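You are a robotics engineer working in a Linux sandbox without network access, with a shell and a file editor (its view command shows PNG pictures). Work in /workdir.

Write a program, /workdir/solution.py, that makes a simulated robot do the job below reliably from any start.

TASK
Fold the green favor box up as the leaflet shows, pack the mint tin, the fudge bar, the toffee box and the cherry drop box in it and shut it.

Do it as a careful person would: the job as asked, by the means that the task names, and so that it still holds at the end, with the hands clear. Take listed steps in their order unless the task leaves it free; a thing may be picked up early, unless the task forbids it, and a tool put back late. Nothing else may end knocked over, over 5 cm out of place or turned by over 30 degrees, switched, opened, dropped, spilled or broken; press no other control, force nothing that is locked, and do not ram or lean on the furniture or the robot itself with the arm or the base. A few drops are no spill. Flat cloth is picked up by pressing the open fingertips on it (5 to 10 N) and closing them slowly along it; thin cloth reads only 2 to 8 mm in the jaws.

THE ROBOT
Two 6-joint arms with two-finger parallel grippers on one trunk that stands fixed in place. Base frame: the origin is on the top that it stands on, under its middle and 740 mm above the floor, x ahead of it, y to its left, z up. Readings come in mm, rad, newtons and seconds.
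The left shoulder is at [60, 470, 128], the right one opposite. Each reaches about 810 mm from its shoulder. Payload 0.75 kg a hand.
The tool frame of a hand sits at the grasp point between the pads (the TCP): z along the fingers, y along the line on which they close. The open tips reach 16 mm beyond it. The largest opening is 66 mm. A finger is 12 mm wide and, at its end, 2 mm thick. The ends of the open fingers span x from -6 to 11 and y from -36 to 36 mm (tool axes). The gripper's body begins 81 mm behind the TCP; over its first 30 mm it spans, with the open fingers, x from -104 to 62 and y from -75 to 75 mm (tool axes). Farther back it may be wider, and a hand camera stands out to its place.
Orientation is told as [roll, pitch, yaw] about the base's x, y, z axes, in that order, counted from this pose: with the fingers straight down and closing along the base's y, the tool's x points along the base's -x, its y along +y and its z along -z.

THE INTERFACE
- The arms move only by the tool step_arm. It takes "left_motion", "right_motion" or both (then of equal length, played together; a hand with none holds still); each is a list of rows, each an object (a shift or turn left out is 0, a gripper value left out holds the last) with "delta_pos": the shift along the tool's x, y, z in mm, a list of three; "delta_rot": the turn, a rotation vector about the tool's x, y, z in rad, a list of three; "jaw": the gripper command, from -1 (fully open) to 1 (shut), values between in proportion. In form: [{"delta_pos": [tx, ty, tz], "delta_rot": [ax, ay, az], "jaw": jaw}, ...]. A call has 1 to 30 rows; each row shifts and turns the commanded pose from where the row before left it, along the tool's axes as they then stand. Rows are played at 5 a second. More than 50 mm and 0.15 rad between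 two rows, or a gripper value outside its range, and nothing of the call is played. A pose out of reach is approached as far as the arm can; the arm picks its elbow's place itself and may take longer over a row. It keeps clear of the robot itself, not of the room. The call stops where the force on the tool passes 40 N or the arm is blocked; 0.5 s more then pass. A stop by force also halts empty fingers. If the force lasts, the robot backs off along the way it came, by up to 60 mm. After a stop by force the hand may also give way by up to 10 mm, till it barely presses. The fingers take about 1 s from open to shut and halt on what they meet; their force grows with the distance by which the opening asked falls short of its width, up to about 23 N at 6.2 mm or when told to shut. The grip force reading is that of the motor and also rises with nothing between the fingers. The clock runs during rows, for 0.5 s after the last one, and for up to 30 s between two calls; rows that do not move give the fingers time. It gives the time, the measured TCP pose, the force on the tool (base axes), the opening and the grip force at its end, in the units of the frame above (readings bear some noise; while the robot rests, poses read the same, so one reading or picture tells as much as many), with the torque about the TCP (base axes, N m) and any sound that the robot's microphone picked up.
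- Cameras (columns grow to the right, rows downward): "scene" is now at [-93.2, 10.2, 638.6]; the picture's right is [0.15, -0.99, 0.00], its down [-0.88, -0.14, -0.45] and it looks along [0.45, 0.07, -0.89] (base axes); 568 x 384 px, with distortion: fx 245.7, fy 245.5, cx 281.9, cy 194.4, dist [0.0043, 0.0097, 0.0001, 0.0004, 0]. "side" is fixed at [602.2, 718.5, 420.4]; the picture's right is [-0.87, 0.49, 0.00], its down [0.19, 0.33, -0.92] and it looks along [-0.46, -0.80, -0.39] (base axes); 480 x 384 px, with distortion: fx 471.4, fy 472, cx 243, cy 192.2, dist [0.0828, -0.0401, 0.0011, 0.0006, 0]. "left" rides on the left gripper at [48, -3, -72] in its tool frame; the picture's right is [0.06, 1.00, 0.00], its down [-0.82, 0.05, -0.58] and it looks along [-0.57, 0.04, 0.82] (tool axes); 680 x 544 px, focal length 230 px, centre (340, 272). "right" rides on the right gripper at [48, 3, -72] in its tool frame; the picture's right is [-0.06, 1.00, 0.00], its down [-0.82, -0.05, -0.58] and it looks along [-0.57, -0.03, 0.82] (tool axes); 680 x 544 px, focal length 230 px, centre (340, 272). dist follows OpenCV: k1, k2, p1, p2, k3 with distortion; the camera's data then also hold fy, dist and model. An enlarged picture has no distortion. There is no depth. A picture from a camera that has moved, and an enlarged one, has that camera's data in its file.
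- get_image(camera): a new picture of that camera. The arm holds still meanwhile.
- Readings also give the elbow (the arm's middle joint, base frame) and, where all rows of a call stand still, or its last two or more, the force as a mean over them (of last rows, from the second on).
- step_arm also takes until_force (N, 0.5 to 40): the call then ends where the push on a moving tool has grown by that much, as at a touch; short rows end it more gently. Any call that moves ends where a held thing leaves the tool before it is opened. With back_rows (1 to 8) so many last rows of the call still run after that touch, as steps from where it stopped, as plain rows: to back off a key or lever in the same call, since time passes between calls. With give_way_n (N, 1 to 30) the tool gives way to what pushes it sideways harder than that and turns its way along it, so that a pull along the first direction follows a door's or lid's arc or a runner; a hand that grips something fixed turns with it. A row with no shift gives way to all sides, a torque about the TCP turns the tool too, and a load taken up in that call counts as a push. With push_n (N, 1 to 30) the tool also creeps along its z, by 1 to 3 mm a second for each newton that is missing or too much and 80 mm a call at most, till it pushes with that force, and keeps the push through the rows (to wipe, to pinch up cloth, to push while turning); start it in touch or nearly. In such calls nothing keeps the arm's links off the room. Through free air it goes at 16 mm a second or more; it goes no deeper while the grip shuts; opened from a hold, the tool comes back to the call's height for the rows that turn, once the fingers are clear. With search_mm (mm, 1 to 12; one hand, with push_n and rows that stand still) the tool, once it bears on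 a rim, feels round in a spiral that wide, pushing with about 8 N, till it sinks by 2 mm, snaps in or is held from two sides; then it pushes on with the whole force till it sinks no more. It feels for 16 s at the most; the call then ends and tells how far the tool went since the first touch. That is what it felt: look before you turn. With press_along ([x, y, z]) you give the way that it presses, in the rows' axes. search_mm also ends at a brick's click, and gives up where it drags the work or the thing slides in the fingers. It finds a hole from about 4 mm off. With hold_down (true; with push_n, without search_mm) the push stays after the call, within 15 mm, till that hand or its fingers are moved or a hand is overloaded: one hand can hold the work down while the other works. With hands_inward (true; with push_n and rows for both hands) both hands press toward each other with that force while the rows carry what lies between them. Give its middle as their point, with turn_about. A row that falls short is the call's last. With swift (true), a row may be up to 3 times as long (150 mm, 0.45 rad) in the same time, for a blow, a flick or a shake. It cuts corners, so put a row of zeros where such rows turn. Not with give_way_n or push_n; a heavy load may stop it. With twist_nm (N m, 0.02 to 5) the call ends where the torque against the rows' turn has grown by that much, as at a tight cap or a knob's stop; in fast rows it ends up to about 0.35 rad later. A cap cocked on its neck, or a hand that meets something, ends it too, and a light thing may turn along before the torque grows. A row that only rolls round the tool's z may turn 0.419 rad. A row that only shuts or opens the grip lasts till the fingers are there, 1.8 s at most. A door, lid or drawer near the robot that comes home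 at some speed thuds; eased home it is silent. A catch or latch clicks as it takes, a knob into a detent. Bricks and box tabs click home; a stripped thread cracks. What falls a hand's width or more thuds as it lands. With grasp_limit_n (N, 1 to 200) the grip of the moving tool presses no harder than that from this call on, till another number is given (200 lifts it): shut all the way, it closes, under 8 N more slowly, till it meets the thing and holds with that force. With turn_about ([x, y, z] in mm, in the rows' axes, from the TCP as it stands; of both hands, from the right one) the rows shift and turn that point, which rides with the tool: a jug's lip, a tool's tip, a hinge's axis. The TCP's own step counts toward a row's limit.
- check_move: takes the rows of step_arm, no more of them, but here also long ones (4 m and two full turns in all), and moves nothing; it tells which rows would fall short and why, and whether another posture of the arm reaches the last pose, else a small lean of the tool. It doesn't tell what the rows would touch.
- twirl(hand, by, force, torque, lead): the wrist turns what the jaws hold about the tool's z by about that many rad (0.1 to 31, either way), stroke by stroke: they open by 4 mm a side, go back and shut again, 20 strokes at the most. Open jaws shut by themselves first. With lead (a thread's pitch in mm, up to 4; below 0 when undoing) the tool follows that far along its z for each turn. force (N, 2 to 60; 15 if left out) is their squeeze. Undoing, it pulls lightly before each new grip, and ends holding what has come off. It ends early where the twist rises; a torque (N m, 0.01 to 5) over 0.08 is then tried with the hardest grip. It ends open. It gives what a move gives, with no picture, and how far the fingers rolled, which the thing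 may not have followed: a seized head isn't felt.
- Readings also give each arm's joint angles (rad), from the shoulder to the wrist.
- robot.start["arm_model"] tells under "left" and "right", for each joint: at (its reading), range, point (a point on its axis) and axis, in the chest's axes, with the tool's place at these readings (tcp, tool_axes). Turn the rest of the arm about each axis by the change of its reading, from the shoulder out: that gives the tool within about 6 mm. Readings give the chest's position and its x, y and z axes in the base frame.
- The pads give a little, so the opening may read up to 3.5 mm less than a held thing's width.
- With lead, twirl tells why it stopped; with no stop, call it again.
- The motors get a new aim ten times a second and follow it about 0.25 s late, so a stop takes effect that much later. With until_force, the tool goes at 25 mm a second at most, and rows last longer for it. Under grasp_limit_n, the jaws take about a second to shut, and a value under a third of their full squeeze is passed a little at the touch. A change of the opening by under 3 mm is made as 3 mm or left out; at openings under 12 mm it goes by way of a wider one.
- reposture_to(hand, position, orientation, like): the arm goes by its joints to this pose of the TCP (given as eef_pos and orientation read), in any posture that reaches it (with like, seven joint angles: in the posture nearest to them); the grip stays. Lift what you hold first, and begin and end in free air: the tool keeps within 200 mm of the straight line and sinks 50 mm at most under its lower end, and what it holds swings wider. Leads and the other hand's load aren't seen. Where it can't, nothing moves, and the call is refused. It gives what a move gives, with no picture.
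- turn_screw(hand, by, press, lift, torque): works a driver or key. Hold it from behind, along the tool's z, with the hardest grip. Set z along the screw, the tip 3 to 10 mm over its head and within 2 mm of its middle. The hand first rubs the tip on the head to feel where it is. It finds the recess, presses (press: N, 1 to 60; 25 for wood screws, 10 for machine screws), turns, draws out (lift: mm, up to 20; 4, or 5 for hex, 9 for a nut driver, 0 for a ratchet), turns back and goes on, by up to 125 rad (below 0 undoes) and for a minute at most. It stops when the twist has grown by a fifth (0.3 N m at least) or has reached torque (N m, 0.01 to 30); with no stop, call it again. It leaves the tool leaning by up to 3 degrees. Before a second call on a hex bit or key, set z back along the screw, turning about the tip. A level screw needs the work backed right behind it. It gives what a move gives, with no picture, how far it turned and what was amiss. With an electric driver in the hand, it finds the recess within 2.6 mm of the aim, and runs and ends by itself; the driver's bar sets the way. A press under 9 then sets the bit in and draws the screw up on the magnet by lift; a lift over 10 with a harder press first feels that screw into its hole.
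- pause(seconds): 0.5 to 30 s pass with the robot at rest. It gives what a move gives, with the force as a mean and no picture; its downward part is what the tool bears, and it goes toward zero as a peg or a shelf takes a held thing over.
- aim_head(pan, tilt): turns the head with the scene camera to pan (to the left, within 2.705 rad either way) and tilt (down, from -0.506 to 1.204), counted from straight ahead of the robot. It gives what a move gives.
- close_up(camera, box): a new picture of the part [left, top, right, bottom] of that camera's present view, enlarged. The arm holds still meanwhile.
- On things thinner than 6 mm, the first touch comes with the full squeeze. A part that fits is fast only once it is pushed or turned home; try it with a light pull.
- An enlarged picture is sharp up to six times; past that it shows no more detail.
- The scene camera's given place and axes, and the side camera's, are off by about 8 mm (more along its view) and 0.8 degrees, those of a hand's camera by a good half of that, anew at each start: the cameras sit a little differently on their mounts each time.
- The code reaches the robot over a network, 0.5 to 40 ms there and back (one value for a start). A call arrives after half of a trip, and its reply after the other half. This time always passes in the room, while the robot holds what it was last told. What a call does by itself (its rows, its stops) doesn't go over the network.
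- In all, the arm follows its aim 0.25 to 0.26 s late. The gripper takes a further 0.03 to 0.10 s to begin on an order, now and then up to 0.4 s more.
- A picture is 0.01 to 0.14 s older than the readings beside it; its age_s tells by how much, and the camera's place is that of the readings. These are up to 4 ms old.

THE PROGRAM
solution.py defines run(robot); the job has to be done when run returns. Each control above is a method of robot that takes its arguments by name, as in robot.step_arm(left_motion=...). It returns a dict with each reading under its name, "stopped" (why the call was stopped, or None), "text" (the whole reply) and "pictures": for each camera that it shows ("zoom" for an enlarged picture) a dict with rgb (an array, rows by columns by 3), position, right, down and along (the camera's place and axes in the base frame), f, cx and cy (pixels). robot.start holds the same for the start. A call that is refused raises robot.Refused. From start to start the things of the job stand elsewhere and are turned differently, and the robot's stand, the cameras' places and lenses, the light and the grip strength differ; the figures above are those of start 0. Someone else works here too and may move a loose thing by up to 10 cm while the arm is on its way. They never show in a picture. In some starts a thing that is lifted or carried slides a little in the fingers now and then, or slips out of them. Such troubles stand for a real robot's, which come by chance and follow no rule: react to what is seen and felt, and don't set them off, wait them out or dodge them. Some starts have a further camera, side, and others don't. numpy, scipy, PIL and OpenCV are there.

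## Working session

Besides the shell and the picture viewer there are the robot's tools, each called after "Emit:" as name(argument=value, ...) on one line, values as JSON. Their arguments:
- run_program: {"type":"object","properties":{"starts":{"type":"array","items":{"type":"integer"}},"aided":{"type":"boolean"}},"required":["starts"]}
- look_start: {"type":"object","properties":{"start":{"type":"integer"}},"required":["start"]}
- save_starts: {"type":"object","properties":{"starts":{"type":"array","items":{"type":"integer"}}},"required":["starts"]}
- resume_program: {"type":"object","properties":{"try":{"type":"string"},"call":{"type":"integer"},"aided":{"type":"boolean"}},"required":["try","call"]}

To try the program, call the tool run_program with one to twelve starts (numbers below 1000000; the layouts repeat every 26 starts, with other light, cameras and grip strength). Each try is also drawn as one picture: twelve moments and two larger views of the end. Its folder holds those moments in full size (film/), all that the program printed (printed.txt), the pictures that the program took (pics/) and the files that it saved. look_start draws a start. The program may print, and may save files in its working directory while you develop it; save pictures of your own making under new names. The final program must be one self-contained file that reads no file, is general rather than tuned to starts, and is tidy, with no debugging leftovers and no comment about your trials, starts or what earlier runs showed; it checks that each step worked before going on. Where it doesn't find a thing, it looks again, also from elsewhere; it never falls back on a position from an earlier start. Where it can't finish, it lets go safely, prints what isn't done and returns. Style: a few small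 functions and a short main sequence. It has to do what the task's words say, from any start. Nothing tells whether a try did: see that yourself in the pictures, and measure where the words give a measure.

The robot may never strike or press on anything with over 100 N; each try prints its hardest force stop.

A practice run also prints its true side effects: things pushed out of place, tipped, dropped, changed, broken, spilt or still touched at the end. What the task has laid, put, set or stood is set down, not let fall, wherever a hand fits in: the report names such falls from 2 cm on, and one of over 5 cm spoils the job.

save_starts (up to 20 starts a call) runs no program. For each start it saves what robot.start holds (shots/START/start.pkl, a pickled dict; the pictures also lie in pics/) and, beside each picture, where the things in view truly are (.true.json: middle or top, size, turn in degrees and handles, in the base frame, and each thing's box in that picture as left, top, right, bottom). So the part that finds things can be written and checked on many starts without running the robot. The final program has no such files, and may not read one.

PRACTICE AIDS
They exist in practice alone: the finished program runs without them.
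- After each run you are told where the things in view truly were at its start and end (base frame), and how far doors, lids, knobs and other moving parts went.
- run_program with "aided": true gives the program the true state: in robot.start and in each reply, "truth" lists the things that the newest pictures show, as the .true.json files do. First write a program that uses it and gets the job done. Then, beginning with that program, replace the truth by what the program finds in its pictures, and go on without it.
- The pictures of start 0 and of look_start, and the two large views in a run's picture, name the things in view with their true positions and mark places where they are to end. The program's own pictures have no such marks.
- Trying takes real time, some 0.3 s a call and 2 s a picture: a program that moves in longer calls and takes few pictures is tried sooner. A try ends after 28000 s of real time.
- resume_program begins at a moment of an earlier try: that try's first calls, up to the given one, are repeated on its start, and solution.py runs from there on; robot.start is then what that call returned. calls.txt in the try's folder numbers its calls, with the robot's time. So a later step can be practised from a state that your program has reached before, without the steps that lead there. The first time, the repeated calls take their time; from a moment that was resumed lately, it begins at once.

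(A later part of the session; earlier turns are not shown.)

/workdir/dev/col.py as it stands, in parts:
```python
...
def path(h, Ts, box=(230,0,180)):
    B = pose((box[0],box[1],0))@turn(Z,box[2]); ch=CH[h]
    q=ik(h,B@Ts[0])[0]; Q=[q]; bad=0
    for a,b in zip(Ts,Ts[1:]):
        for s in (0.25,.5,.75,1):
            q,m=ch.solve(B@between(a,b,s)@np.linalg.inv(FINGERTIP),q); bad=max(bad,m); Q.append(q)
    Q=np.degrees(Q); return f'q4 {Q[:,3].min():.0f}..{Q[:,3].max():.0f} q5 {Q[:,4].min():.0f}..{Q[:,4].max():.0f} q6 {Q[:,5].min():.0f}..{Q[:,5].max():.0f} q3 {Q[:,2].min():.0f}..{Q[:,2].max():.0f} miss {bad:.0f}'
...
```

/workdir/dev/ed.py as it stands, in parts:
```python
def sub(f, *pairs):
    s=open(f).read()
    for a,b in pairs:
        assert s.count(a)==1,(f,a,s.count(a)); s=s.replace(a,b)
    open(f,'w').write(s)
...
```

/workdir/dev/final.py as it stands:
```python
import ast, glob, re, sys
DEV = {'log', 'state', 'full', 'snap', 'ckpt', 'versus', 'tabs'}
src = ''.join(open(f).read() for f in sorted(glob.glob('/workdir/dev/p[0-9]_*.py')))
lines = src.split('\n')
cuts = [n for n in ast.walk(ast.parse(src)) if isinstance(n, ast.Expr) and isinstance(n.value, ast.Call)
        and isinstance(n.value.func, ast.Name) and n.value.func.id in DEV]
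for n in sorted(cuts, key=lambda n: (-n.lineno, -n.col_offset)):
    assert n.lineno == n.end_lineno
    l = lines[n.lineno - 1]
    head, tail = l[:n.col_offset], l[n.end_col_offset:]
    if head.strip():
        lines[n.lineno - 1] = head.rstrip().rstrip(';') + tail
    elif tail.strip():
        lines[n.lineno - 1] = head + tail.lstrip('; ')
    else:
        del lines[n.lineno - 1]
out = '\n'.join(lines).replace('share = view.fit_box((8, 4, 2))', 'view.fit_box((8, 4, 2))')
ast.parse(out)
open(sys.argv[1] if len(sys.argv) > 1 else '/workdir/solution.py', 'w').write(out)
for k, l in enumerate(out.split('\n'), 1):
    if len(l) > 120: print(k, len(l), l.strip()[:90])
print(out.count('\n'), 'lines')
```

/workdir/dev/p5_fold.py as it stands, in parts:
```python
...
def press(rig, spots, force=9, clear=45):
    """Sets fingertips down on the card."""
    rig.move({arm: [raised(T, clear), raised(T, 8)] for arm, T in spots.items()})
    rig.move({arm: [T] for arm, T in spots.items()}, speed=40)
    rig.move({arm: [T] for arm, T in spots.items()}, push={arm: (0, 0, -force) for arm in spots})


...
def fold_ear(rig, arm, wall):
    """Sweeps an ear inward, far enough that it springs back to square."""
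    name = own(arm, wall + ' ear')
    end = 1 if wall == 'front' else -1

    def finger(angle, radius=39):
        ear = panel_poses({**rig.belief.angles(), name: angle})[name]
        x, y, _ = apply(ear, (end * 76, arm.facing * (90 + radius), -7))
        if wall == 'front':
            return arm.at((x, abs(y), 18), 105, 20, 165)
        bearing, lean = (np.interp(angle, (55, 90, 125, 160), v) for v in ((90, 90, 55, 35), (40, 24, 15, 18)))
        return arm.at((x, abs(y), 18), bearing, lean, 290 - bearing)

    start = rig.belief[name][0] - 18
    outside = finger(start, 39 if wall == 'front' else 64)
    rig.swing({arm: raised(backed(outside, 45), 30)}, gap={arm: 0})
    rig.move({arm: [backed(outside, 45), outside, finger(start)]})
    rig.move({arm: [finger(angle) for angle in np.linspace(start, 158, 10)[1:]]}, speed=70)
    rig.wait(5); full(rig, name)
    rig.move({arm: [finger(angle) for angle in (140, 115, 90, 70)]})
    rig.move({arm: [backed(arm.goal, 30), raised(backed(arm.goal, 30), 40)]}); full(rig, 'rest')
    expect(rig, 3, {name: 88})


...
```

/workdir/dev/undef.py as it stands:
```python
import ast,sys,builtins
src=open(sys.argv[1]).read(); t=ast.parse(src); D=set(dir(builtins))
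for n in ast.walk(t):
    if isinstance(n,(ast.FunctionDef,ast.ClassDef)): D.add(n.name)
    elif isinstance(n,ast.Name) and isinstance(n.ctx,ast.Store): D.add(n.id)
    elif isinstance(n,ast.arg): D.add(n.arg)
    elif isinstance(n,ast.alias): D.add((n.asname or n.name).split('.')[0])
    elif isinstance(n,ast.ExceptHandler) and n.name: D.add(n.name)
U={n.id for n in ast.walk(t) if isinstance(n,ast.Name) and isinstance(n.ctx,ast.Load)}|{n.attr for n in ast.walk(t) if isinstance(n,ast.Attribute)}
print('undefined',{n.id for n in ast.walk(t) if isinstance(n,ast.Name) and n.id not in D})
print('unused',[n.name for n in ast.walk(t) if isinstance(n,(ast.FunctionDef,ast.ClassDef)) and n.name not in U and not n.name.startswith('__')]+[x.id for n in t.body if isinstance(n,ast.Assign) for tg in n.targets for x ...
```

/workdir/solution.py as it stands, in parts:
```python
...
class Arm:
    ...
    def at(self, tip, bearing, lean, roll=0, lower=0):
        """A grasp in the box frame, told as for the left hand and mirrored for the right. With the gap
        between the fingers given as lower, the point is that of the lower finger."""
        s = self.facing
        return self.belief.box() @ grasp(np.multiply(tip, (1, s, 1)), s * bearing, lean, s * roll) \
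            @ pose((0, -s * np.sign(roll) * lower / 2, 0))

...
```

```bash
cd /workdir; sed -n 1,223p dev/p5_fold.py
```

```text
# ---------------------------------------------------------------- folding

OVERHANG, HOME = 82, (230, 0, -180)


def polar(centre, radius, angle, below=0):
    """A point of a panel that has turned up by an angle about centre, as (outward, up), or one below it."""
    c, s = np.cos(np.radians(angle)), np.sin(np.radians(angle))
    return centre[0] + radius * c + below * s, centre[1] + radius * s - below * c


def own(arm, panel):
    """The name of that one of a pair of panels which lies on an arm's side."""
    return panel + ('+' if arm.facing > 0 else '-')


def raised(T, height):
    return pose((0, 0, height)) @ T


def backed(T, distance):
    return T @ pose((0, 0, -distance))


def press(rig, spots, force=9, clear=45):
    """Sets fingertips down on the card."""
    rig.move({arm: [raised(T, clear), raised(T, 8)] for arm, T in spots.items()})
    rig.move({arm: [T] for arm, T in spots.items()}, speed=40)
    rig.move({arm: [T] for arm, T in spots.items()}, push={arm: (0, 0, -force) for arm in spots})


def lift_off(rig, *arms, height=60):
    rig.move({arm: [arm.goal, raised(arm.goal, 10)] for arm in arms}, speed=60)
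    rig.move({arm: [raised(arm.goal, height)] for arm in arms})


def stand_by(rig, *arms):
    """Takes hands aside, out of the head's sight of the box."""
    rig.swing({arm: grasp((290, 300 * arm.side, 170), -45 * arm.side + 180, 5) for arm in arms})


def rise(rig, arm, height):
    if arm.goal[2, 3] < height:
        rig.move({arm: [raised(arm.goal, height - arm.goal[2, 3])]})


def retreat(rig):
    for arm in rig.arms:
        rise(rig, arm, 90)
    stand_by(rig, *rig.arms)


def let_go(rig, *arms, gap=40):
    rig.grip({arm: gap for arm in arms})
    rig.move({arm: [backed(arm.goal, 70)] for arm in arms})


def expect(rig, spread, angles):
    for name, angle in angles.items():
        rig.belief.reset(name, spread, angle)


def look(rig, *guesses, spread=10, arm=None):
    """Finds the box anew, from the head or an arm, folded about as in the one of these guesses that fits best."""
    belief = rig.belief
    before = belief.x.copy(), belief.P.copy()
    extent = [apply(belief.box() @ T, outline) for guess in guesses or [{}]
              for T, outline in zip(panel_poses({**belief.angles(), **guess}).values(), OUTLINES)]
    for shift, yaw, margin, least in ((10, 5, 12, 0.7), (40, 15, 60, 0.6)):
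        view, fits = rig.hand_view(arm) if arm else rig.scene_view(np.vstack(extent), margin), []
        for guess in guesses or [{}]:
            belief.x, belief.P = (part.copy() for part in before)
            belief.reset('box', [shift, shift, 0.01, 0.01, 0.01, yaw])
            expect(rig, spread, guess)
            fits.append((view.search_box(), belief.x, belief.P))
        match, belief.x, belief.P = max(fits, key=lambda fit: fit[0])
        if match > least:
            share = view.fit_box((8, 4, 2))
            log('look', np.array([f[0] * 100 for f in fits]), round(share, 2), belief['box'][[0, 1, 5]], {k: round(v) for k, v in belief.angles().items() if any(k in g for g in guesses)})
            return belief.angles()
        log('look BAD', np.array([f[0] * 100 for f in fits]))
    belief.x, belief.P = before
    raise Failed('the box is not as expected')


def near(rig, x, yaw, within):
    """Whether the box stands straight ahead at this distance and bearing."""
    return (np.abs(rig.belief['box'][[0, 1, 5]] - (x, 0, yaw)) < np.multiply(within, (1, 2, 0.8))).all()


def pinch(rig, *arms):
    rig.grip({arm: 0 for arm in arms}); log('pinch', [arm.gap for arm in arms])
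    if min(arm.gap for arm in arms) < 1:
        raise Failed('the fingers missed the card')


def square_up(rig):
    """Slides the flat blank under the fingertips till its front wall hangs squarely over the far edge."""
    spots = {arm: arm.at((-10, 115, 3), 90, 30, 90) for arm in rig.arms}
    rig.swing({arm: raised(T, 60) for arm, T in spots.items()}, gap=rig.both(0))
    press(rig, spots, 4)
    for _ in range(4):
        look(rig)
        if near(rig, rig.edge - OVERHANG, 0, 4):
            break
        box, goal = rig.belief.box(), pose((rig.edge - OVERHANG, 0, 0))
        way = [between(box, goal, share) @ np.linalg.inv(box) for share in (0.25, 0.5, 0.75, 1)]
        rig.move({arm: [pose(apply(T, arm.goal[:3, 3]), arm.goal[:3, :3]) for T in way] for arm in rig.arms},
                 speed=50, push={arm: arm.push for arm in rig.arms})
        rig.belief.x[rig.belief.index['box']] = rig.edge - OVERHANG, 0, 0, 0, 0, 0
    lift_off(rig, *rig.arms)


def is_square(rig):
    look(rig)
    return near(rig, rig.edge - OVERHANG, 0, 5)


def raise_front(rig):
    """Folds the front wall up with a finger from under its overhang, and past upright so that it stays."""
    left, right = rig.arms

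    def finger(radius, angle):
        x, z = polar((FLOOR_X, CARD / 2), radius, angle)
        return right.at((x, 35, z), 52, 50 - 0.2 * max(0, angle - 90))

    hold = left.at((-35, 0, 3.5), 110, 35)
    rig.swing({left: raised(hold, 50), right: raised(finger(85, 0), 60)}, gap={left: OPEN, right: 0})
    press(rig, {left: hold})
    look(rig)
    rig.move({right: [finger(85, 10), finger(78, -12)]})
    rig.move({right: [finger(50, -17)]}, speed=40)
    rig.move({right: [finger(46, angle) for angle in np.linspace(-10, 165, 15)]}, speed=60)
    state(rig, 'over')
    rig.wait(18)
    rig.move({right: [finger(46, angle) for angle in (150, 130, 110, 90)] + [finger(90, 70)]})
    lift_off(rig, left, right, height=90)


def front_stands(rig):
    guesses = ({'front': wall, 'front ear+': ear, 'front ear-': ear} for wall, ear in ((90, -20), (45, 0), (0, 0)))
    return look(rig, *guesses)['front'] > 78


def half_turn(start, end):
    """The box's way, as x, y and yaw, by the middle of the table where it has room to turn."""
    way = np.linspace(start, end, 13)[1:]
    way[:, :2] += ((245, 20) - way[:, :2]) * np.minimum(1, 1.3 * np.sin(np.radians(way[:, 2:])) ** 2)
    return way


def turn_round(rig):
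    """Takes the box by its front wall and slides it round, till its lid hangs over the far edge."""
    arm, goal = rig.left, (rig.edge - OVERHANG - 4, 0, -180)
    spot = apply(panel_poses(rig.belief.angles())['front'], (92, 32, CARD / 2))
    grip = rig.belief.box() @ grasp((*spot[:2], 30), 0, 0, -90)
    rig.swing({arm: backed(grip, 60)}, gap={arm: 40})
    rig.move({arm: [grip]}, speed=80)
    rig.settle(arm, within=1.5)
    pinch(rig, arm); state(rig, 'gripped')
    held = np.linalg.inv(rig.belief.box()) @ grip
    way = half_turn(rig.belief['box'][[0, 1, 5]], goal)
    rig.move({arm: [pose((x, y, 1)) @ turn(Z, yaw) @ held for x, y, yaw in way]}, speed=70)
    rig.belief.x[rig.belief.index['box'][[0, 1, 5]]] = goal
    let_go(rig, arm, gap=30)


def is_turned(rig):
    look(rig)
    return near(rig, rig.edge - OVERHANG - 4, -180, 10)


def raise_back(rig):
    """Folds the back wall up, and past upright, by a wing of the overhanging lid."""
    left, right = rig.arms

    def wing(back, lid, out=0):
        box = rig.belief.box()
        return box @ panel_poses({'back': back, 'lid': lid})['lid'] @ np.linalg.inv(box) \
            @ right.at((-170, 98 + out, CARD / 2), 100, 90, -90)

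    hold = left.at((14, -40, 3.5), 0, 14, 180)
    rig.swing({left: raised(hold, 75), right: raised(wing(0, 0, 50), 130)}, gap={left: OPEN, right: OPEN})
    press(rig, {left: hold})
    rig.move({right: [wing(0, -4, 50), wing(0, -4)]}, speed=80)
    pinch(rig, right)
    forward = rig.belief.box()[:3, 0]
    rig.move({right: [wing(back, 0) for back in np.linspace(10, 80, 7)]}, speed=70, push={right: Z}); state(rig, '80')
    rig.move({right: [wing(95, -15), wing(110, -33)]}, speed=40, push={right: 3 * forward - 2 * Z}); state(rig, '110')
    rig.move({right: [wing(123, -48), wing(137, -62)]}, speed=40, push={right: 2.5 * forward - 6 * Z}); full(rig, '137')
    force = 7
    for _ in range(8):
        rig.move({right: [wing(150, -68)]}, speed=20, push={right: -force * Z})
        rig.wait(2); state(rig, f'bear {force:.0f}')
        force = np.clip(force + 0.5 * (right.tip() - right.goal)[2, 3], 0, 18)
    full(rig, 'waited')
    rig.move({right: [wing(135, -60), wing(104, -48)]}, speed=70)
    rig.grip({right: 50}); full(rig, 'open')
    rig.move({right: [wing(92, -42), wing(92, -42, 60)]}, speed=70); full(rig, 'out')
    lift_off(rig, left, height=100)


def back_stands(rig):
    guesses = ({'back': wall, 'lid': lid, 'back ear+': ear, 'back ear-': ear}
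               for wall, lid, ear in ((90, -42, -30), (45, 0, 0), (0, 0, 0)))
    return look(rig, *guesses)['back'] > 75


def hold_front(rig, arm):
    """Pinches the front wall, holding it upright and the box on the table."""
    x = apply(panel_poses(rig.belief.angles())['front'], (92, 0, CARD / 2))[0]
    over = arm.at((x, 48, 28), 90, 15, 180)
    box = rig.belief.box()
    hold = box @ turn(Y, 2.5, (FLOOR_X, 0, 0)) @ np.linalg.inv(box) @ arm.at((FLOOR_X, 48, 28), 90, 15, 180)
    rig.swing({arm: backed(over, 60)}, gap={arm: 40})
    rig.move({arm: [over]}, speed=80)
    rig.settle(arm, within=1.5)
    rig.move({arm: [hold]}, speed=10, gap={arm: 0})
    expect(rig, 2, {'front': 88})
```

```bash
cd /workdir; sed -n 308,400p dev/p5_fold.py; cat dev/p8_run.py; grep -n "^def look" -A40 dev/p*.py | head -120
```

```text
    seat_tabs(rig, arm)


def seat_tabs(rig, *arms):
    """Squeezes rolled walls and leans inward, so that the inner fingertips drive the tabs into their slots."""
    rig.grip({arm: 0 for arm in arms}); tabs(rig, 'shut')
    rig.move({arm: [astride(arm, 90, 8, lean) for lean in (-7, 0)] for arm in arms}, speed=8); state(rig, 'seated'); tabs(rig)


def straddle(rig, *arms):
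    rig.swing({arm: astride(arm, 90, 90, 0) for arm in arms}, gap={arm: 34 for arm in arms})
    rig.move({arm: [astride(arm, 90, 8, 0)] for arm in arms}, speed=60)
    seat_tabs(rig, *arms)


def fold_sides(rig):
    left, right = rig.arms
    if rig.belief[own(left, 'outer')] > 80:
        straddle(rig, left)
    else:
        hold_front(rig, right)
        right_back(rig, left)
        roll_side(rig, left, right, 205)
        let_go(rig, right)
    if rig.belief[own(right, 'outer')] < 80:
        roll_side(rig, right, left, 95)
    let_go(rig, left, right, gap=30)


def sides_stand(rig):
    def side(mark, *angles):
        return {panel + mark: angle for panel, angle in zip(('outer', 'top', 'inner'), angles)}

    states = ((90, 88, 92), (45, 45, 45), (0, 0, 0))
    angles = look(rig, *({**side('+', *a), **side('-', *b)} for a in states for b in states), spread=3)
    return min(angles['outer+'], angles['outer-']) > 80


def lock_sides(rig):
    """Presses the rolled walls home."""
    if not tabs_have_clicked(rig):
        straddle(rig, *rig.arms)
        let_go(rig, *rig.arms, gap=30)
    spots = {arm: arm.at((6, 89, 56), 90, 0, 180) for arm in rig.arms}
    rig.swing({arm: raised(T, 40) for arm, T in spots.items()}, gap=rig.both(44))
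    press(rig, spots, 12, clear=20)
    rig.wait(2); state(rig, 'pressed')
    lift_off(rig, *rig.arms, height=40); tabs(rig, 'lifted')


def tabs_have_clicked(rig):
    return rig.clicks >= 4


# ---------------------------------------------------------------- the job

def free_hands(rig):
    """Lets go of whatever the hands are at. A sweet that is still in a hand is put back first."""
    for arm in rig.arms:
        place, arm.taken_from = arm.taken_from, None
        with suppress(Failed):
            if place is not None:
                rig.grip({arm: 0})
                if arm.gap > 10:
                    rise(rig, arm, 72)
                    rig.swing({arm: over(place, 72)})
                    rig.move({arm: [over(place, GRIP_HEIGHT)]}, speed=60)
            if not arm.is_aside:
                let_go(rig, arm, gap=min(arm.gap + 20, OPEN))


def carry_out(rig, act, is_done, tries):
    for _ in range(tries):
        try:
            act(rig)
        except Failed as trouble:
            print('Trouble:', trouble); log('TROUBLE', trouble); state(rig, 'trouble')
            free_hands(rig)
        retreat(rig)
        if is_done(rig):
            return
        log('NOT DONE')
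    raise Failed(f'no success in {tries} tries')


STEPS = [
    ('find the box', calibrate, is_calibrated, 2),
    ('make room on the table', clear_table, table_is_clear, 10),
    ('lay the box to the edge', square_up, is_square, 3),
    ('fold the front wall', raise_front, front_stands, 3),
    ('turn the box round', turn_round, is_turned, 3),
    ('fold the back wall', raise_back, back_stands, 3),
    ('fold the ears', fold_ears, ears_are_in, 3),
    ('fold the side walls', fold_sides, sides_stand, 3),
    ('lock the tabs', lock_sides, tabs_have_clicked, 3),
    *((f'pack the {name}', partial(pack, name=name), partial(is_packed, name=name), 7) for name in SLOT),
    ('shut the lid', shut_lid, is_shut, 4),
]


def run(robot):
    rig = Rig(robot)
    for k, (_, act, is_done, tries) in enumerate(STEPS):
        try:
            carry_out(rig, act, is_done, tries)
        except (Failed, robot.Refused) as trouble:
            with suppress(Failed, robot.Refused):
                free_hands(rig)
                retreat(rig)
            print(f'Stopped: {trouble}. Not done:', '; '.join(step[0] for step in STEPS[k:]))
            return
    print('The box is folded, packed and shut.')
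dev/p5_fold.py:65:def look(rig, *guesses, spread=10, arm=None):
dev/p5_fold.py-66-    """Finds the box anew, from the head or an arm, folded about as in the one of these guesses that fits best."""
dev/p5_fold.py-67-    belief = rig.belief
dev/p5_fold.py-68-    before = belief.x.copy(), belief.P.copy()
dev/p5_fold.py-69-    extent = [apply(belief.box() @ T, outline) for guess in guesses or [{}]
dev/p5_fold.py-70-              for T, outline in zip(panel_poses({**belief.angles(), **guess}).values(), OUTLINES)]
dev/p5_fold.py-71-    for shift, yaw, margin, least in ((10, 5, 12, 0.7), (40, 15, 60, 0.6)):
dev/p5_fold.py-72-        view, fits = rig.hand_view(arm) if arm else rig.scene_view(np.vstack(extent), margin), []
dev/p5_fold.py-73-        for guess in guesses or [{}]:
dev/p5_fold.py-74-            belief.x, belief.P = (part.copy() for part in before)
dev/p5_fold.py-75-            belief.reset('box', [shift, shift, 0.01, 0.01, 0.01, yaw])
dev/p5_fold.py-76-            expect(rig, spread, guess)
dev/p5_fold.py-77-            fits.append((view.search_box(), belief.x, belief.P))
dev/p5_fold.py-78-        match, belief.x, belief.P = max(fits, key=lambda fit: fit[0])
dev/p5_fold.py-79-        if match > least:
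dev/p5_fold.py-80-            share = view.fit_box((8, 4, 2))
dev/p5_fold.py-81-            log('look', np.array([f[0] * 100 for f in fits]), round(share, 2), belief['box'][[0, 1, 5]], {k: round(v) for k, v in belief.angles().items() if any(k in g for g in guesses)})
dev/p5_fold.py-82-            return belief.angles()
dev/p5_fold.py-83-        log('look BAD', np.array([f[0] * 100 for f in fits]))
dev/p5_fold.py-84-    belief.x, belief.P = before
dev/p5_fold.py-85-    raise Failed('the box is not as expected')
dev/p5_fold.py-86-
dev/p5_fold.py-87-
dev/p5_fold.py-88-def near(rig, x, yaw, within):
dev/p5_fold.py-89-    """Whether the box stands straight ahead at this distance and bearing."""
dev/p5_fold.py-90-    return (np.abs(rig.belief['box'][[0, 1, 5]] - (x, 0, yaw)) < np.multiply(within, (1, 2, 0.8))).all()
dev/p5_fold.py-91-
dev/p5_fold.py-92-
dev/p5_fold.py-93-def pinch(rig, *arms):
dev/p5_fold.py-94-    rig.grip({arm: 0 for arm in arms}); log('pinch', [arm.gap for arm in arms])
dev/p5_fold.py-95-    if min(arm.gap for arm in arms) < 1:
dev/p5_fold.py-96-        raise Failed('the fingers missed the card')
dev/p5_fold.py-97-
dev/p5_fold.py-98-
dev/p5_fold.py-99-def square_up(rig):
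dev/p5_fold.py-100-    """Slides the flat blank under the fingertips till its front wall hangs squarely over the far edge."""
dev/p5_fold.py-101-    spots = {arm: arm.at((-10, 115, 3), 90, 30, 90) for arm in rig.arms}
dev/p5_fold.py-102-    rig.swing({arm: raised(T, 60) for arm, T in spots.items()}, gap=rig.both(0))
dev/p5_fold.py-103-    press(rig, spots, 4)
dev/p5_fold.py-104-    for _ in range(4):
dev/p5_fold.py-105-        look(rig)
```

```bash
cd /workdir; python3 - <<'E'
import sys; sys.path.insert(0,'dev')
from ed import sub
sub('dev/p5_fold.py',
 ("    start = rig.belief[name][0] - 18\n", "    start = min(rig.belief[name][0] - 18, -58 if wall == 'front' else 90)\n"),
 ("arm.at((6, 89, 56), 90, 0, 180) for arm in rig.arms}", "arm.at((6, 87.5, 56), 90, 0, 180) for arm in rig.arms}"),
 ("    press(rig, spots, 12, clear=20)\n", "    press(rig, spots, 17, clear=20)\n"),
)
E
cat dev/ed.py; grep -n "start = min" dev/p5_fold.py; python3 dev/final.py; python3 dev/undef.py solution.py; wc -l solution.py
```

```text
def sub(f, *pairs):
    s=open(f).read()
    for a,b in pairs:
        assert s.count(a)==1,(f,a,s.count(a)); s=s.replace(a,b)
    open(f,'w').write(s)
def part(f, a, b=None):
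    s=open(f).read(); i=s.index(a); return s[i:s.index(b,i)] if b else s[i:]
237:    start = min(rig.belief[name][0] - 18, -58 if wall == 'front' else 90)
1672 lines
undefined set()
unused ['run']
1672 solution.py
```

```bash
cd /workdir; python3 - <<'E'
import sys; sys.path.insert(0,'dev')
from ed import sub
sub('dev/p5_fold.py',
 ("    start = min(rig.belief[name][0] - 18, -58 if wall == 'front' else 90)\n", "    start = -60 if wall == 'front' else rig.belief[name][0] - 18\n"),
)
E
python3 dev/final.py; python3 dev/undef.py solution.py; cp solution.py /tmp/final_v6.py
```

```text
1672 lines
undefined set()
unused ['run']
```

Emit:
run_program(starts=[79,81,91,92,93,94,95,96,97,98,99,100])

```text
start 79: the program ran to its end; ended at 852 s after 578 calls; force stops 0; side effects: none; picture: runs/087_start79/film.png
truly, at the start (base frame, mm): green favor box middle [223.0, -14.0, 2.0], turned 79.0 degrees; mint tin middle [277.0, -246.0, 9.0], turned 25.0 degrees; green favor box inside top [219.0, -13.0, 3.0], turned 79.0 degrees; fudge bar middle [107.0, -317.0, 9.0], turned -98.0 degrees; toffee box middle [136.0, 320.0, 9.0], turned 153.0 degrees; cherry drop box middle [288.0, 280.0, 9.0], turned 132.0 degrees; green favor box right front ear middle [323.0, 82.0, 2.0], turned to -0.0 degrees (shut 90.0, open 0.0); green favor box right inner wall middle [258.0, 162.0, 2.0], turned to 0.0 degrees (shut 90.0, open 0.0); green favor box right wall top middle [253.0, 133.0, 2.0], turned to 0.0 degrees (shut 90.0, open 0.0); green favor box right outer wall middle [247.0, 104.0, 2.0], turned to -0.0 degrees (shut 90.0, open 0.0); green favor box left front ear middle [278.0, -140.0, 2.0], turned to -0.0 degrees (shut 90.0, open 0.0); green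 favor box front wall middle [301.0, -29.0, 2.0], turned to 0.0 degrees (shut 90.0, open 0.0); green favor box left outer wall middle [199.0, -131.0, 2.0], turned to -0.0 degrees (shut 90.0, open 0.0); green favor box left wall top middle [193.0, -160.0, 2.0], turned to 0.0 degrees (shut 90.0, open 0.0); green favor box right back ear middle [168.0, 113.0, 2.0], turned to 0.0 degrees (shut 90.0, open 0.0); green favor box left inner wall middle [187.0, -189.0, 2.0], turned to 0.0 degrees (shut 90.0, open 0.0)
truly, at the end (base frame, mm): green favor box middle [243.0, 5.0, 2.0], turned -93.0 degrees; mint tin middle [273.0, -42.0, 12.0], turned 88.0 degrees; green favor box inside top [247.0, 5.0, 3.0], turned -93.0 degrees; fudge bar middle [280.0, 36.0, 12.0], turned -93.0 degrees; toffee box middle [236.0, 49.0, 12.0], turned 87.0 degrees; cherry drop box middle [229.0, -31.0, 12.0], turned 88.0 degrees; green favor box left wall top middle [248.0, 95.0, 55.0], turned to 89.8 degrees (shut 90.0, open 0.0); green favor box right wall top middle [239.0, -85.0, 55.0], turned to 87.8 degrees (shut 90.0, open 0.0); green favor box left outer wall middle [248.0, 99.0, 28.0], turned to 89.5 degrees (shut 90.0, open 0.0); green favor box left back ear middle [277.0, 94.0, 26.0], turned to 89.5 degrees (shut 90.0, open 0.0); green favor box left inner wall middle [247.0, 91.0, 29.0], turned to 89.5 degrees (shut 90.0, open 0.0); green favor box left lid wing middle [247.0, 87.0, 33.0], turned to 88.8 degrees (shut 90.0, open 0.0); green favor box right back ear middle [269.0, -86.0, 26.0], turned to 89.5 degrees (shut 90.0, open 0.0); green favor box right outer wall middle [239.0, -88.0, 28.0], turned to 89.5 degrees (shut 90.0, open 0.0); green favor box left front ear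 middle [217.0, 97.0, 27.0], turned to 89.5 degrees (shut 90.0, open 0.0); green favor box right inner wall middle [239.0, -81.0, 29.0], turned to 91.4 degrees (shut 90.0, open 0.0)
truly, parts that move: green favor box right front ear turns from 90 (shut) to 0 (open) degrees: -0 at the start, -29.2 to 152.3 on the way, 89.5 at the end; green favor box right inner wall turns from 90 (shut) to 0 (open) degrees: 0 at the start, 0 to 109.8 on the way, 91.4 at the end; green favor box right wall top turns from 90 (shut) to 0 (open) degrees: 0 at the start, 0 to 99.3 on the way, 87.8 at the end; green favor box right outer wall turns from 90 (shut) to 0 (open) degrees: -0 at the start, -0 to 90.5 on the way, 89.5 at the end; green favor box left front ear turns from 90 (shut) to 0 (open) degrees: -0 at the start, -29.2 to 155.2 on the way, 89.5 at the end; green favor box front wall turns from 90 (shut) to 0 (open) degrees: 0 at the start, 0 to 147.2 on the way, 89.2 at the end; green favor box left outer wall turns from 90 (shut) to 0 (open) degrees: -0 at the start, -0.1 to 90.5 on the way, 89.5 at the end; green favor box left wall top turns from 90 (shut) to 0 (open) degrees: 0 at the start, 0 to 99.2 on the way, 89.8 at the end
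Trouble: the fudge bar had to be drawn clear first
Trouble: the toffee box had to be drawn clear first
The box is folded, packed and shut.

start 81: the program ran to its end; ended at 794 s after 505 calls; force stops 0; side effects: none; picture: runs/087_start81/film.png
truly, at the start (base frame, mm): green favor box middle [242.0, -32.0, 2.0], turned 100.0 degrees; mint tin middle [195.0, -305.0, 9.0], turned -110.0 degrees; green favor box inside top [238.0, -33.0, 3.0], turned 100.0 degrees; fudge bar middle [255.0, -413.0, 9.0], turned 9.0 degrees; toffee box middle [164.0, 260.0, 9.0], turned -3.0 degrees; cherry drop box middle [268.0, 266.0, 9.0], turned 169.0 degrees; green favor box right front ear middle [300.0, 94.0, 2.0], turned to -0.0 degrees (shut 90.0, open 0.0); green favor box front wall middle [321.0, -18.0, 2.0], turned to 0.0 degrees (shut 90.0, open 0.0); green favor box right outer wall middle [221.0, 86.0, 2.0], turned to -0.0 degrees (shut 90.0, open 0.0); green favor box right wall top middle [216.0, 116.0, 2.0], turned to 0.0 degrees (shut 90.0, open 0.0); green favor box right inner wall middle [211.0, 145.0, 2.0], turned to 0.0 degrees (shut 90.0, open 0.0); green favor box left front ear middle [339.0, -130.0, 2.0], turned to -0.0 degrees (shut 90.0, open 0.0); green favor box left wall top middle [268.0, -179.0, 2.0], turned to 0.0 degrees (shut 90.0, open 0.0); green favor box left outer wall middle [262.0, -150.0, 2.0], turned to -0.0 degrees (shut 90.0, open 0.0); green favor box left inner wall middle [273.0, -208.0, 2.0], turned to 0.0 degrees (shut 90.0, open 0.0); green favor box left back ear middle [183.0, -157.0, 2.0], turned to 0.0 degrees (shut 90.0, open 0.0)
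truly, at the end (base frame, mm): green favor box middle [233.0, 2.0, 2.0], turned -92.0 degrees; mint tin middle [263.0, -43.0, 12.0], turned -92.0 degrees; green favor box inside top [237.0, 2.0, 3.0], turned -92.0 degrees; fudge bar middle [269.0, 38.0, 12.0], turned 87.0 degrees; toffee box middle [226.0, 45.0, 12.0], turned -93.0 degrees; cherry drop box middle [220.0, -36.0, 12.0], turned -92.0 degrees; green favor box left wall top middle [237.0, 93.0, 55.0], turned to 90.2 degrees (shut 90.0, open 0.0); green favor box right wall top middle [229.0, -88.0, 55.0], turned to 90.2 degrees (shut 90.0, open 0.0); green favor box left outer wall middle [237.0, 96.0, 28.0], turned to 89.5 degrees (shut 90.0, open 0.0); green favor box left back ear middle [267.0, 91.0, 26.0], turned to 89.5 degrees (shut 90.0, open 0.0); green favor box left inner wall middle [237.0, 89.0, 29.0], turned to 89.0 degrees (shut 90.0, open 0.0); green favor box left lid wing middle [236.0, 85.0, 33.0], turned to 88.8 degrees (shut 90.0, open 0.0); green favor box right back ear middle [259.0, -89.0, 26.0], turned to 89.5 degrees (shut 90.0, open 0.0); green favor box right outer wall middle [229.0, -91.0, 28.0], turned to 89.5 degrees (shut 90.0, open 0.0); green favor box left front ear middle [206.0, 94.0, 27.0], turned to 89.5 degrees (shut 90.0, open 0.0); green favor box right inner wall middle [229.0, -84.0, 29.0], turned to 89.0 degrees (shut 90.0, open 0.0)
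truly, parts that move: green favor box right front ear turns from 90 (shut) to 0 (open) degrees: -0 at the start, -24 to 158.9 on the way, 89.5 at the end; green favor box front wall turns from 90 (shut) to 0 (open) degrees: 0 at the start, 0 to 144.8 on the way, 89.1 at the end; green favor box right outer wall turns from 90 (shut) to 0 (open) degrees: -0 at the start, -0 to 90.5 on the way, 89.5 at the end; green favor box right wall top turns from 90 (shut) to 0 (open) degrees: 0 at the start, 0 to 98.6 on the way, 90.2 at the end; green favor box right inner wall turns from 90 (shut) to 0 (open) degrees: 0 at the start, 0 to 109.7 on the way, 89 at the end; green favor box left front ear turns from 90 (shut) to 0 (open) degrees: -0 at the start, -24 to 158.3 on the way, 89.5 at the end; green favor box left wall top turns from 90 (shut) to 0 (open) degrees: 0 at the start, 0 to 98.6 on the way, 90.2 at the end; green favor box left outer wall turns from 90 (shut) to 0 (open) degrees: -0 at the start, -0 to 90.5 on the way, 89.5 at the end
The box is folded, packed and shut.

start 91: the program ran to its end; ended at 844 s after 571 calls; force stops 0; side effects: none; picture: runs/087_start91/film.png
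truly, at the start (base frame, mm): green favor box middle [226.0, -41.0, 2.0], turned 56.0 degrees; mint tin middle [203.0, -439.0, 9.0], turned -61.0 degrees; green favor box inside top [223.0, -39.0, 3.0], turned 56.0 degrees; fudge bar middle [126.0, -285.0, 9.0], turned 114.0 degrees; toffee box middle [197.0, 299.0, 9.0], turned -112.0 degrees; cherry drop box middle [301.0, 239.0, 9.0], turned -131.0 degrees; green favor box right front ear middle [356.0, 8.0, 2.0], turned to -0.0 degrees (shut 90.0, open 0.0); green favor box right wall top middle [311.0, 83.0, 2.0], turned to 0.0 degrees (shut 90.0, open 0.0); green favor box right outer wall middle [294.0, 58.0, 2.0], turned to -0.0 degrees (shut 90.0, open 0.0); green favor box right inner wall middle [327.0, 107.0, 2.0], turned to 0.0 degrees (shut 90.0, open 0.0); green favor box right back ear middle [225.0, 98.0, 2.0], turned to 0.0 degrees (shut 90.0, open 0.0); green favor box front wall middle [293.0, -86.0, 2.0], turned to 0.0 degrees (shut 90.0, open 0.0); green favor box left front ear middle [228.0, -179.0, 2.0], turned to -0.0 degrees (shut 90.0, open 0.0); green favor box back wall middle [160.0, 5.0, 2.0], turned to -0.0 degrees (shut 90.0, open 0.0); green favor box right lid wing middle [151.0, 133.0, 2.0], turned to 0.0 degrees (shut 90.0, open 0.0); green favor box left outer wall middle [159.0, -140.0, 2.0], turned to -0.0 degrees (shut 90.0, open 0.0)
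truly, at the end (base frame, mm): green favor box middle [233.0, -3.0, 2.0], turned -92.0 degrees; mint tin middle [264.0, -45.0, 12.0], turned -92.0 degrees; green favor box inside top [237.0, -3.0, 3.0], turned -92.0 degrees; fudge bar middle [270.0, 34.0, 12.0], turned 88.0 degrees; toffee box middle [226.0, 38.0, 12.0], turned -91.0 degrees; cherry drop box middle [221.0, -42.0, 12.0], turned -92.0 degrees; green favor box right wall top middle [230.0, -93.0, 55.0], turned to 90.6 degrees (shut 90.0, open 0.0); green favor box left wall top middle [236.0, 87.0, 55.0], turned to 90.8 degrees (shut 90.0, open 0.0); green favor box right back ear middle [260.0, -94.0, 26.0], turned to 89.5 degrees (shut 90.0, open 0.0); green favor box right outer wall middle [230.0, -96.0, 28.0], turned to 89.5 degrees (shut 90.0, open 0.0); green favor box left outer wall middle [236.0, 91.0, 28.0], turned to 89.5 degrees (shut 90.0, open 0.0); green favor box left back ear middle [266.0, 86.0, 26.0], turned to 89.5 degrees (shut 90.0, open 0.0); green favor box right inner wall middle [230.0, -89.0, 28.0], turned to 88.7 degrees (shut 90.0, open 0.0); green favor box right lid wing middle [230.0, -85.0, 34.0], turned to 88.7 degrees (shut 90.0, open 0.0); green favor box left inner wall middle [236.0, 83.0, 28.0], turned to 88.5 degrees (shut 90.0, open 0.0); green favor box left lid wing middle [236.0, 79.0, 34.0], turned to 88.7 degrees (shut 90.0, open 0.0)
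truly, parts that move: green favor box right front ear turns from 90 (shut) to 0 (open) degrees: -0 at the start, -37.7 to 156.2 on the way, 89.5 at the end; green favor box right wall top turns from 90 (shut) to 0 (open) degrees: 0 at the start, 0 to 99.3 on the way, 90.6 at the end; green favor box right outer wall turns from 90 (shut) to 0 (open) degrees: -0 at the start, -0 to 90.5 on the way, 89.5 at the end; green favor box right inner wall turns from 90 (shut) to 0 (open) degrees: 0 at the start, 0 to 110 on the way, 88.7 at the end; green favor box right back ear turns from 90 (shut) to 0 (open) degrees: 0 at the start, -72.8 to 151.8 on the way, 89.5 at the end; green favor box front wall turns from 90 (shut) to 0 (open) degrees: 0 at the start, 0 to 149.1 on the way, 89.1 at the end; green favor box left front ear turns from 90 (shut) to 0 (open) degrees: -0 at the start, -37.7 to 154.2 on the way, 89.5 at the end; green favor box back wall turns from 90 (shut) to 0 (open) degrees: -0 at the start, -0 to 159.1 on the way, 91.4 at the end
Trouble: the mint tin had to be drawn clear first
Trouble: the mint tin had to be drawn clear first
The box is folded, packed and shut.

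start 92: the program ran to its end; ended at 762 s after 494 calls; force stops 0; side effects: none; picture: runs/087_start92/film.png
truly, at the start (base frame, mm): green favor box middle [171.0, -24.0, 2.0], turned 108.0 degrees; mint tin middle [301.0, -195.0, 9.0], turned 86.0 degrees; green favor box inside top [167.0, -25.0, 3.0], turned 108.0 degrees; fudge bar middle [280.0, -336.0, 9.0], turned -74.0 degrees; toffee box middle [115.0, 266.0, 9.0], turned 100.0 degrees; cherry drop box middle [-1.0, 216.0, 9.0], turned -46.0 degrees; green favor box right front ear middle [211.0, 109.0, 2.0], turned to -0.0 degrees (shut 90.0, open 0.0); green favor box front wall middle [247.0, 1.0, 2.0], turned to -0.0 degrees (shut 90.0, open 0.0); green favor box left front ear middle [281.0, -107.0, 2.0], turned to -0.0 degrees (shut 90.0, open 0.0); green favor box right outer wall middle [133.0, 90.0, 2.0], turned to 0.0 degrees (shut 90.0, open 0.0); green favor box left inner wall middle [226.0, -194.0, 2.0], turned to 0.0 degrees (shut 90.0, open 0.0); green favor box left wall top middle [217.0, -166.0, 2.0], turned to 0.0 degrees (shut 90.0, open 0.0); green favor box right wall top middle [124.0, 119.0, 2.0], turned to 0.0 degrees (shut 90.0, open 0.0); green favor box left outer wall middle [208.0, -138.0, 2.0], turned to -0.0 degrees (shut 90.0, open 0.0); green favor box right inner wall middle [115.0, 147.0, 2.0], turned to 0.0 degrees (shut 90.0, open 0.0); green favor box left back ear middle [131.0, -156.0, 2.0], turned to 0.0 degrees (shut 90.0, open 0.0)
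truly, at the end (base frame, mm): green favor box middle [235.0, 0.0, 2.0], turned -92.0 degrees; mint tin middle [266.0, -45.0, 12.0], turned 88.0 degrees; green favor box inside top [239.0, 0.0, 3.0], turned -92.0 degrees; fudge bar middle [272.0, 34.0, 12.0], turned -92.0 degrees; toffee box middle [228.0, 45.0, 12.0], turned 87.0 degrees; cherry drop box middle [222.0, -37.0, 12.0], turned -91.0 degrees; green favor box left wall top middle [239.0, 90.0, 54.0], turned to 91.2 degrees (shut 90.0, open 0.0); green favor box right wall top middle [232.0, -90.0, 55.0], turned to 89.6 degrees (shut 90.0, open 0.0); green favor box left outer wall middle [239.0, 94.0, 28.0], turned to 89.5 degrees (shut 90.0, open 0.0); green favor box left back ear middle [269.0, 89.0, 26.0], turned to 89.5 degrees (shut 90.0, open 0.0); green favor box right back ear middle [262.0, -91.0, 26.0], turned to 89.5 degrees (shut 90.0, open 0.0); green favor box left inner wall middle [239.0, 87.0, 28.0], turned to 88.0 degrees (shut 90.0, open 0.0); green favor box left lid wing middle [238.0, 83.0, 34.0], turned to 88.7 degrees (shut 90.0, open 0.0); green favor box right outer wall middle [232.0, -93.0, 28.0], turned to 89.5 degrees (shut 90.0, open 0.0); green favor box left front ear middle [208.0, 92.0, 27.0], turned to 89.5 degrees (shut 90.0, open 0.0); green favor box right inner wall middle [232.0, -86.0, 29.0], turned to 89.7 degrees (shut 90.0, open 0.0)
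truly, parts that move: green favor box right front ear turns from 90 (shut) to 0 (open) degrees: -0 at the start, -32.6 to 154.3 on the way, 89.5 at the end; green favor box front wall turns from 90 (shut) to 0 (open) degrees: -0 at the start, -0 to 147.9 on the way, 89 at the end; green favor box left front ear turns from 90 (shut) to 0 (open) degrees: -0 at the start, -32.6 to 153.5 on the way, 89.5 at the end; green favor box right outer wall turns from 90 (shut) to 0 (open) degrees: 0 at the start, 0 to 90.5 on the way, 89.5 at the end; green favor box left inner wall turns from 90 (shut) to 0 (open) degrees: 0 at the start, 0 to 109.3 on the way, 88 at the end; green favor box left wall top turns from 90 (shut) to 0 (open) degrees: 0 at the start, 0 to 98.6 on the way, 91.2 at the end; green favor box right wall top turns from 90 (shut) to 0 (open) degrees: 0 at the start, 0 to 99 on the way, 89.6 at the end; green favor box left outer wall turns from 90 (shut) to 0 (open) degrees: -0 at the start, -0 to 90.5 on the way, 89.5 at the end
Trouble: the fudge bar is not where it was
The box is folded, packed and shut.

start 93: the program ran to its end; ended at 839 s after 578 calls; force stops 0; side effects: none; picture: runs/087_start93/film.png
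truly, at the start (base frame, mm): green favor box middle [195.0, -5.0, 2.0], turned 81.0 degrees; mint tin middle [272.0, -214.0, 9.0], turned 153.0 degrees; green favor box inside top [192.0, -4.0, 3.0], turned 81.0 degrees; fudge bar middle [155.0, -314.0, 9.0], turned 8.0 degrees; toffee box middle [312.0, 154.0, 9.0], turned 130.0 degrees; cherry drop box middle [274.0, 250.0, 9.0], turned 166.0 degrees; green favor box right front ear middle [292.0, 94.0, 2.0], turned to -0.0 degrees (shut 90.0, open 0.0); green favor box left front ear middle [255.0, -130.0, 2.0], turned to -0.0 degrees (shut 90.0, open 0.0); green favor box right wall top middle [220.0, 143.0, 2.0], turned to 0.0 degrees (shut 90.0, open 0.0); green favor box right outer wall middle [215.0, 114.0, 2.0], turned to -0.0 degrees (shut 90.0, open 0.0); green favor box right inner wall middle [225.0, 172.0, 2.0], turned to 0.0 degrees (shut 90.0, open 0.0); green favor box front wall middle [275.0, -18.0, 2.0], turned to 0.0 degrees (shut 90.0, open 0.0); green favor box left outer wall middle [176.0, -123.0, 2.0], turned to -0.0 degrees (shut 90.0, open 0.0); green favor box left wall top middle [171.0, -152.0, 2.0], turned to -0.0 degrees (shut 90.0, open 0.0); green favor box left inner wall middle [166.0, -181.0, 2.0], turned to -0.0 degrees (shut 90.0, open 0.0); green favor box right back ear middle [136.0, 120.0, 2.0], turned to 0.0 degrees (shut 90.0, open 0.0)
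truly, at the end (base frame, mm): green favor box middle [241.0, 2.0, 2.0], turned -92.0 degrees; mint tin middle [271.0, -43.0, 12.0], turned 88.0 degrees; green favor box inside top [245.0, 2.0, 3.0], turned -92.0 degrees; fudge bar middle [277.0, 38.0, 12.0], turned 88.0 degrees; toffee box middle [233.0, 46.0, 12.0], turned 89.0 degrees; cherry drop box middle [228.0, -36.0, 12.0], turned -92.0 degrees; green favor box left wall top middle [243.0, 92.0, 55.0], turned to 90.0 degrees (shut 90.0, open 0.0); green favor box right wall top middle [238.0, -88.0, 55.0], turned to 89.7 degrees (shut 90.0, open 0.0); green favor box left outer wall middle [244.0, 96.0, 28.0], turned to 89.5 degrees (shut 90.0, open 0.0); green favor box left back ear middle [273.0, 91.0, 26.0], turned to 89.5 degrees (shut 90.0, open 0.0); green favor box right back ear middle [268.0, -89.0, 26.0], turned to 89.5 degrees (shut 90.0, open 0.0); green favor box left lid wing middle [243.0, 85.0, 35.0], turned to 88.7 degrees (shut 90.0, open 0.0); green favor box left inner wall middle [243.0, 89.0, 29.0], turned to 89.3 degrees (shut 90.0, open 0.0); green favor box right outer wall middle [238.0, -91.0, 28.0], turned to 89.5 degrees (shut 90.0, open 0.0); green favor box left front ear middle [213.0, 93.0, 27.0], turned to 89.5 degrees (shut 90.0, open 0.0); green favor box right lid wing middle [237.0, -80.0, 35.0], turned to 88.7 degrees (shut 90.0, open 0.0)
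truly, parts that move: green favor box right front ear turns from 90 (shut) to 0 (open) degrees: -0 at the start, -35.1 to 154.7 on the way, 89.5 at the end; green favor box left front ear turns from 90 (shut) to 0 (open) degrees: -0 at the start, -35.1 to 151 on the way, 89.5 at the end; green favor box right wall top turns from 90 (shut) to 0 (open) degrees: 0 at the start, 0 to 98.1 on the way, 89.7 at the end; green favor box right outer wall turns from 90 (shut) to 0 (open) degrees: -0 at the start, -0 to 90.5 on the way, 89.5 at the end; green favor box right inner wall turns from 90 (shut) to 0 (open) degrees: 0 at the start, 0 to 108.8 on the way, 89.6 at the end; green favor box front wall turns from 90 (shut) to 0 (open) degrees: 0 at the start, 0 to 148.5 on the way, 89 at the end; green favor box left outer wall turns from 90 (shut) to 0 (open) degrees: -0 at the start, -0 to 90.5 on the way, 89.5 at the end; green favor box left wall top turns from 90 (shut) to 0 (open) degrees: -0 at the start, -0 to 99.1 on the way, 90 at the end
Trouble: the fudge bar had to be drawn clear first
The box is folded, packed and shut.

start 94: the program ran to its end; ended at 808 s after 544 calls; force stops 0; side effects: none; picture: runs/087_start94/film.png
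truly, at the start (base frame, mm): green favor box middle [208.0, -30.0, 2.0], turned 90.0 degrees; mint tin middle [233.0, -315.0, 9.0], turned -48.0 degrees; green favor box inside top [204.0, -30.0, 3.0], turned 90.0 degrees; fudge bar middle [142.0, -334.0, 9.0], turned -105.0 degrees; toffee box middle [117.0, 328.0, 9.0], turned -106.0 degrees; cherry drop box middle [78.0, 213.0, 9.0], turned -122.0 degrees; green favor box right front ear middle [287.0, 84.0, 2.0], turned to -0.0 degrees (shut 90.0, open 0.0); green favor box front wall middle [289.0, -29.0, 2.0], turned to 0.0 degrees (shut 90.0, open 0.0); green favor box right outer wall middle [208.0, 90.0, 2.0], turned to -0.0 degrees (shut 90.0, open 0.0); green favor box right wall top middle [207.0, 120.0, 2.0], turned to 0.0 degrees (shut 90.0, open 0.0); green favor box right inner wall middle [207.0, 149.0, 2.0], turned to 0.0 degrees (shut 90.0, open 0.0); green favor box right back ear middle [128.0, 83.0, 2.0], turned to 0.0 degrees (shut 90.0, open 0.0); green favor box left front ear middle [288.0, -143.0, 2.0], turned to -0.0 degrees (shut 90.0, open 0.0); green favor box left inner wall middle [210.0, -209.0, 2.0], turned to 0.0 degrees (shut 90.0, open 0.0); green favor box left wall top middle [209.0, -180.0, 2.0], turned to 0.0 degrees (shut 90.0, open 0.0); green favor box back wall middle [128.0, -31.0, 2.0], turned to -0.0 degrees (shut 90.0, open 0.0)
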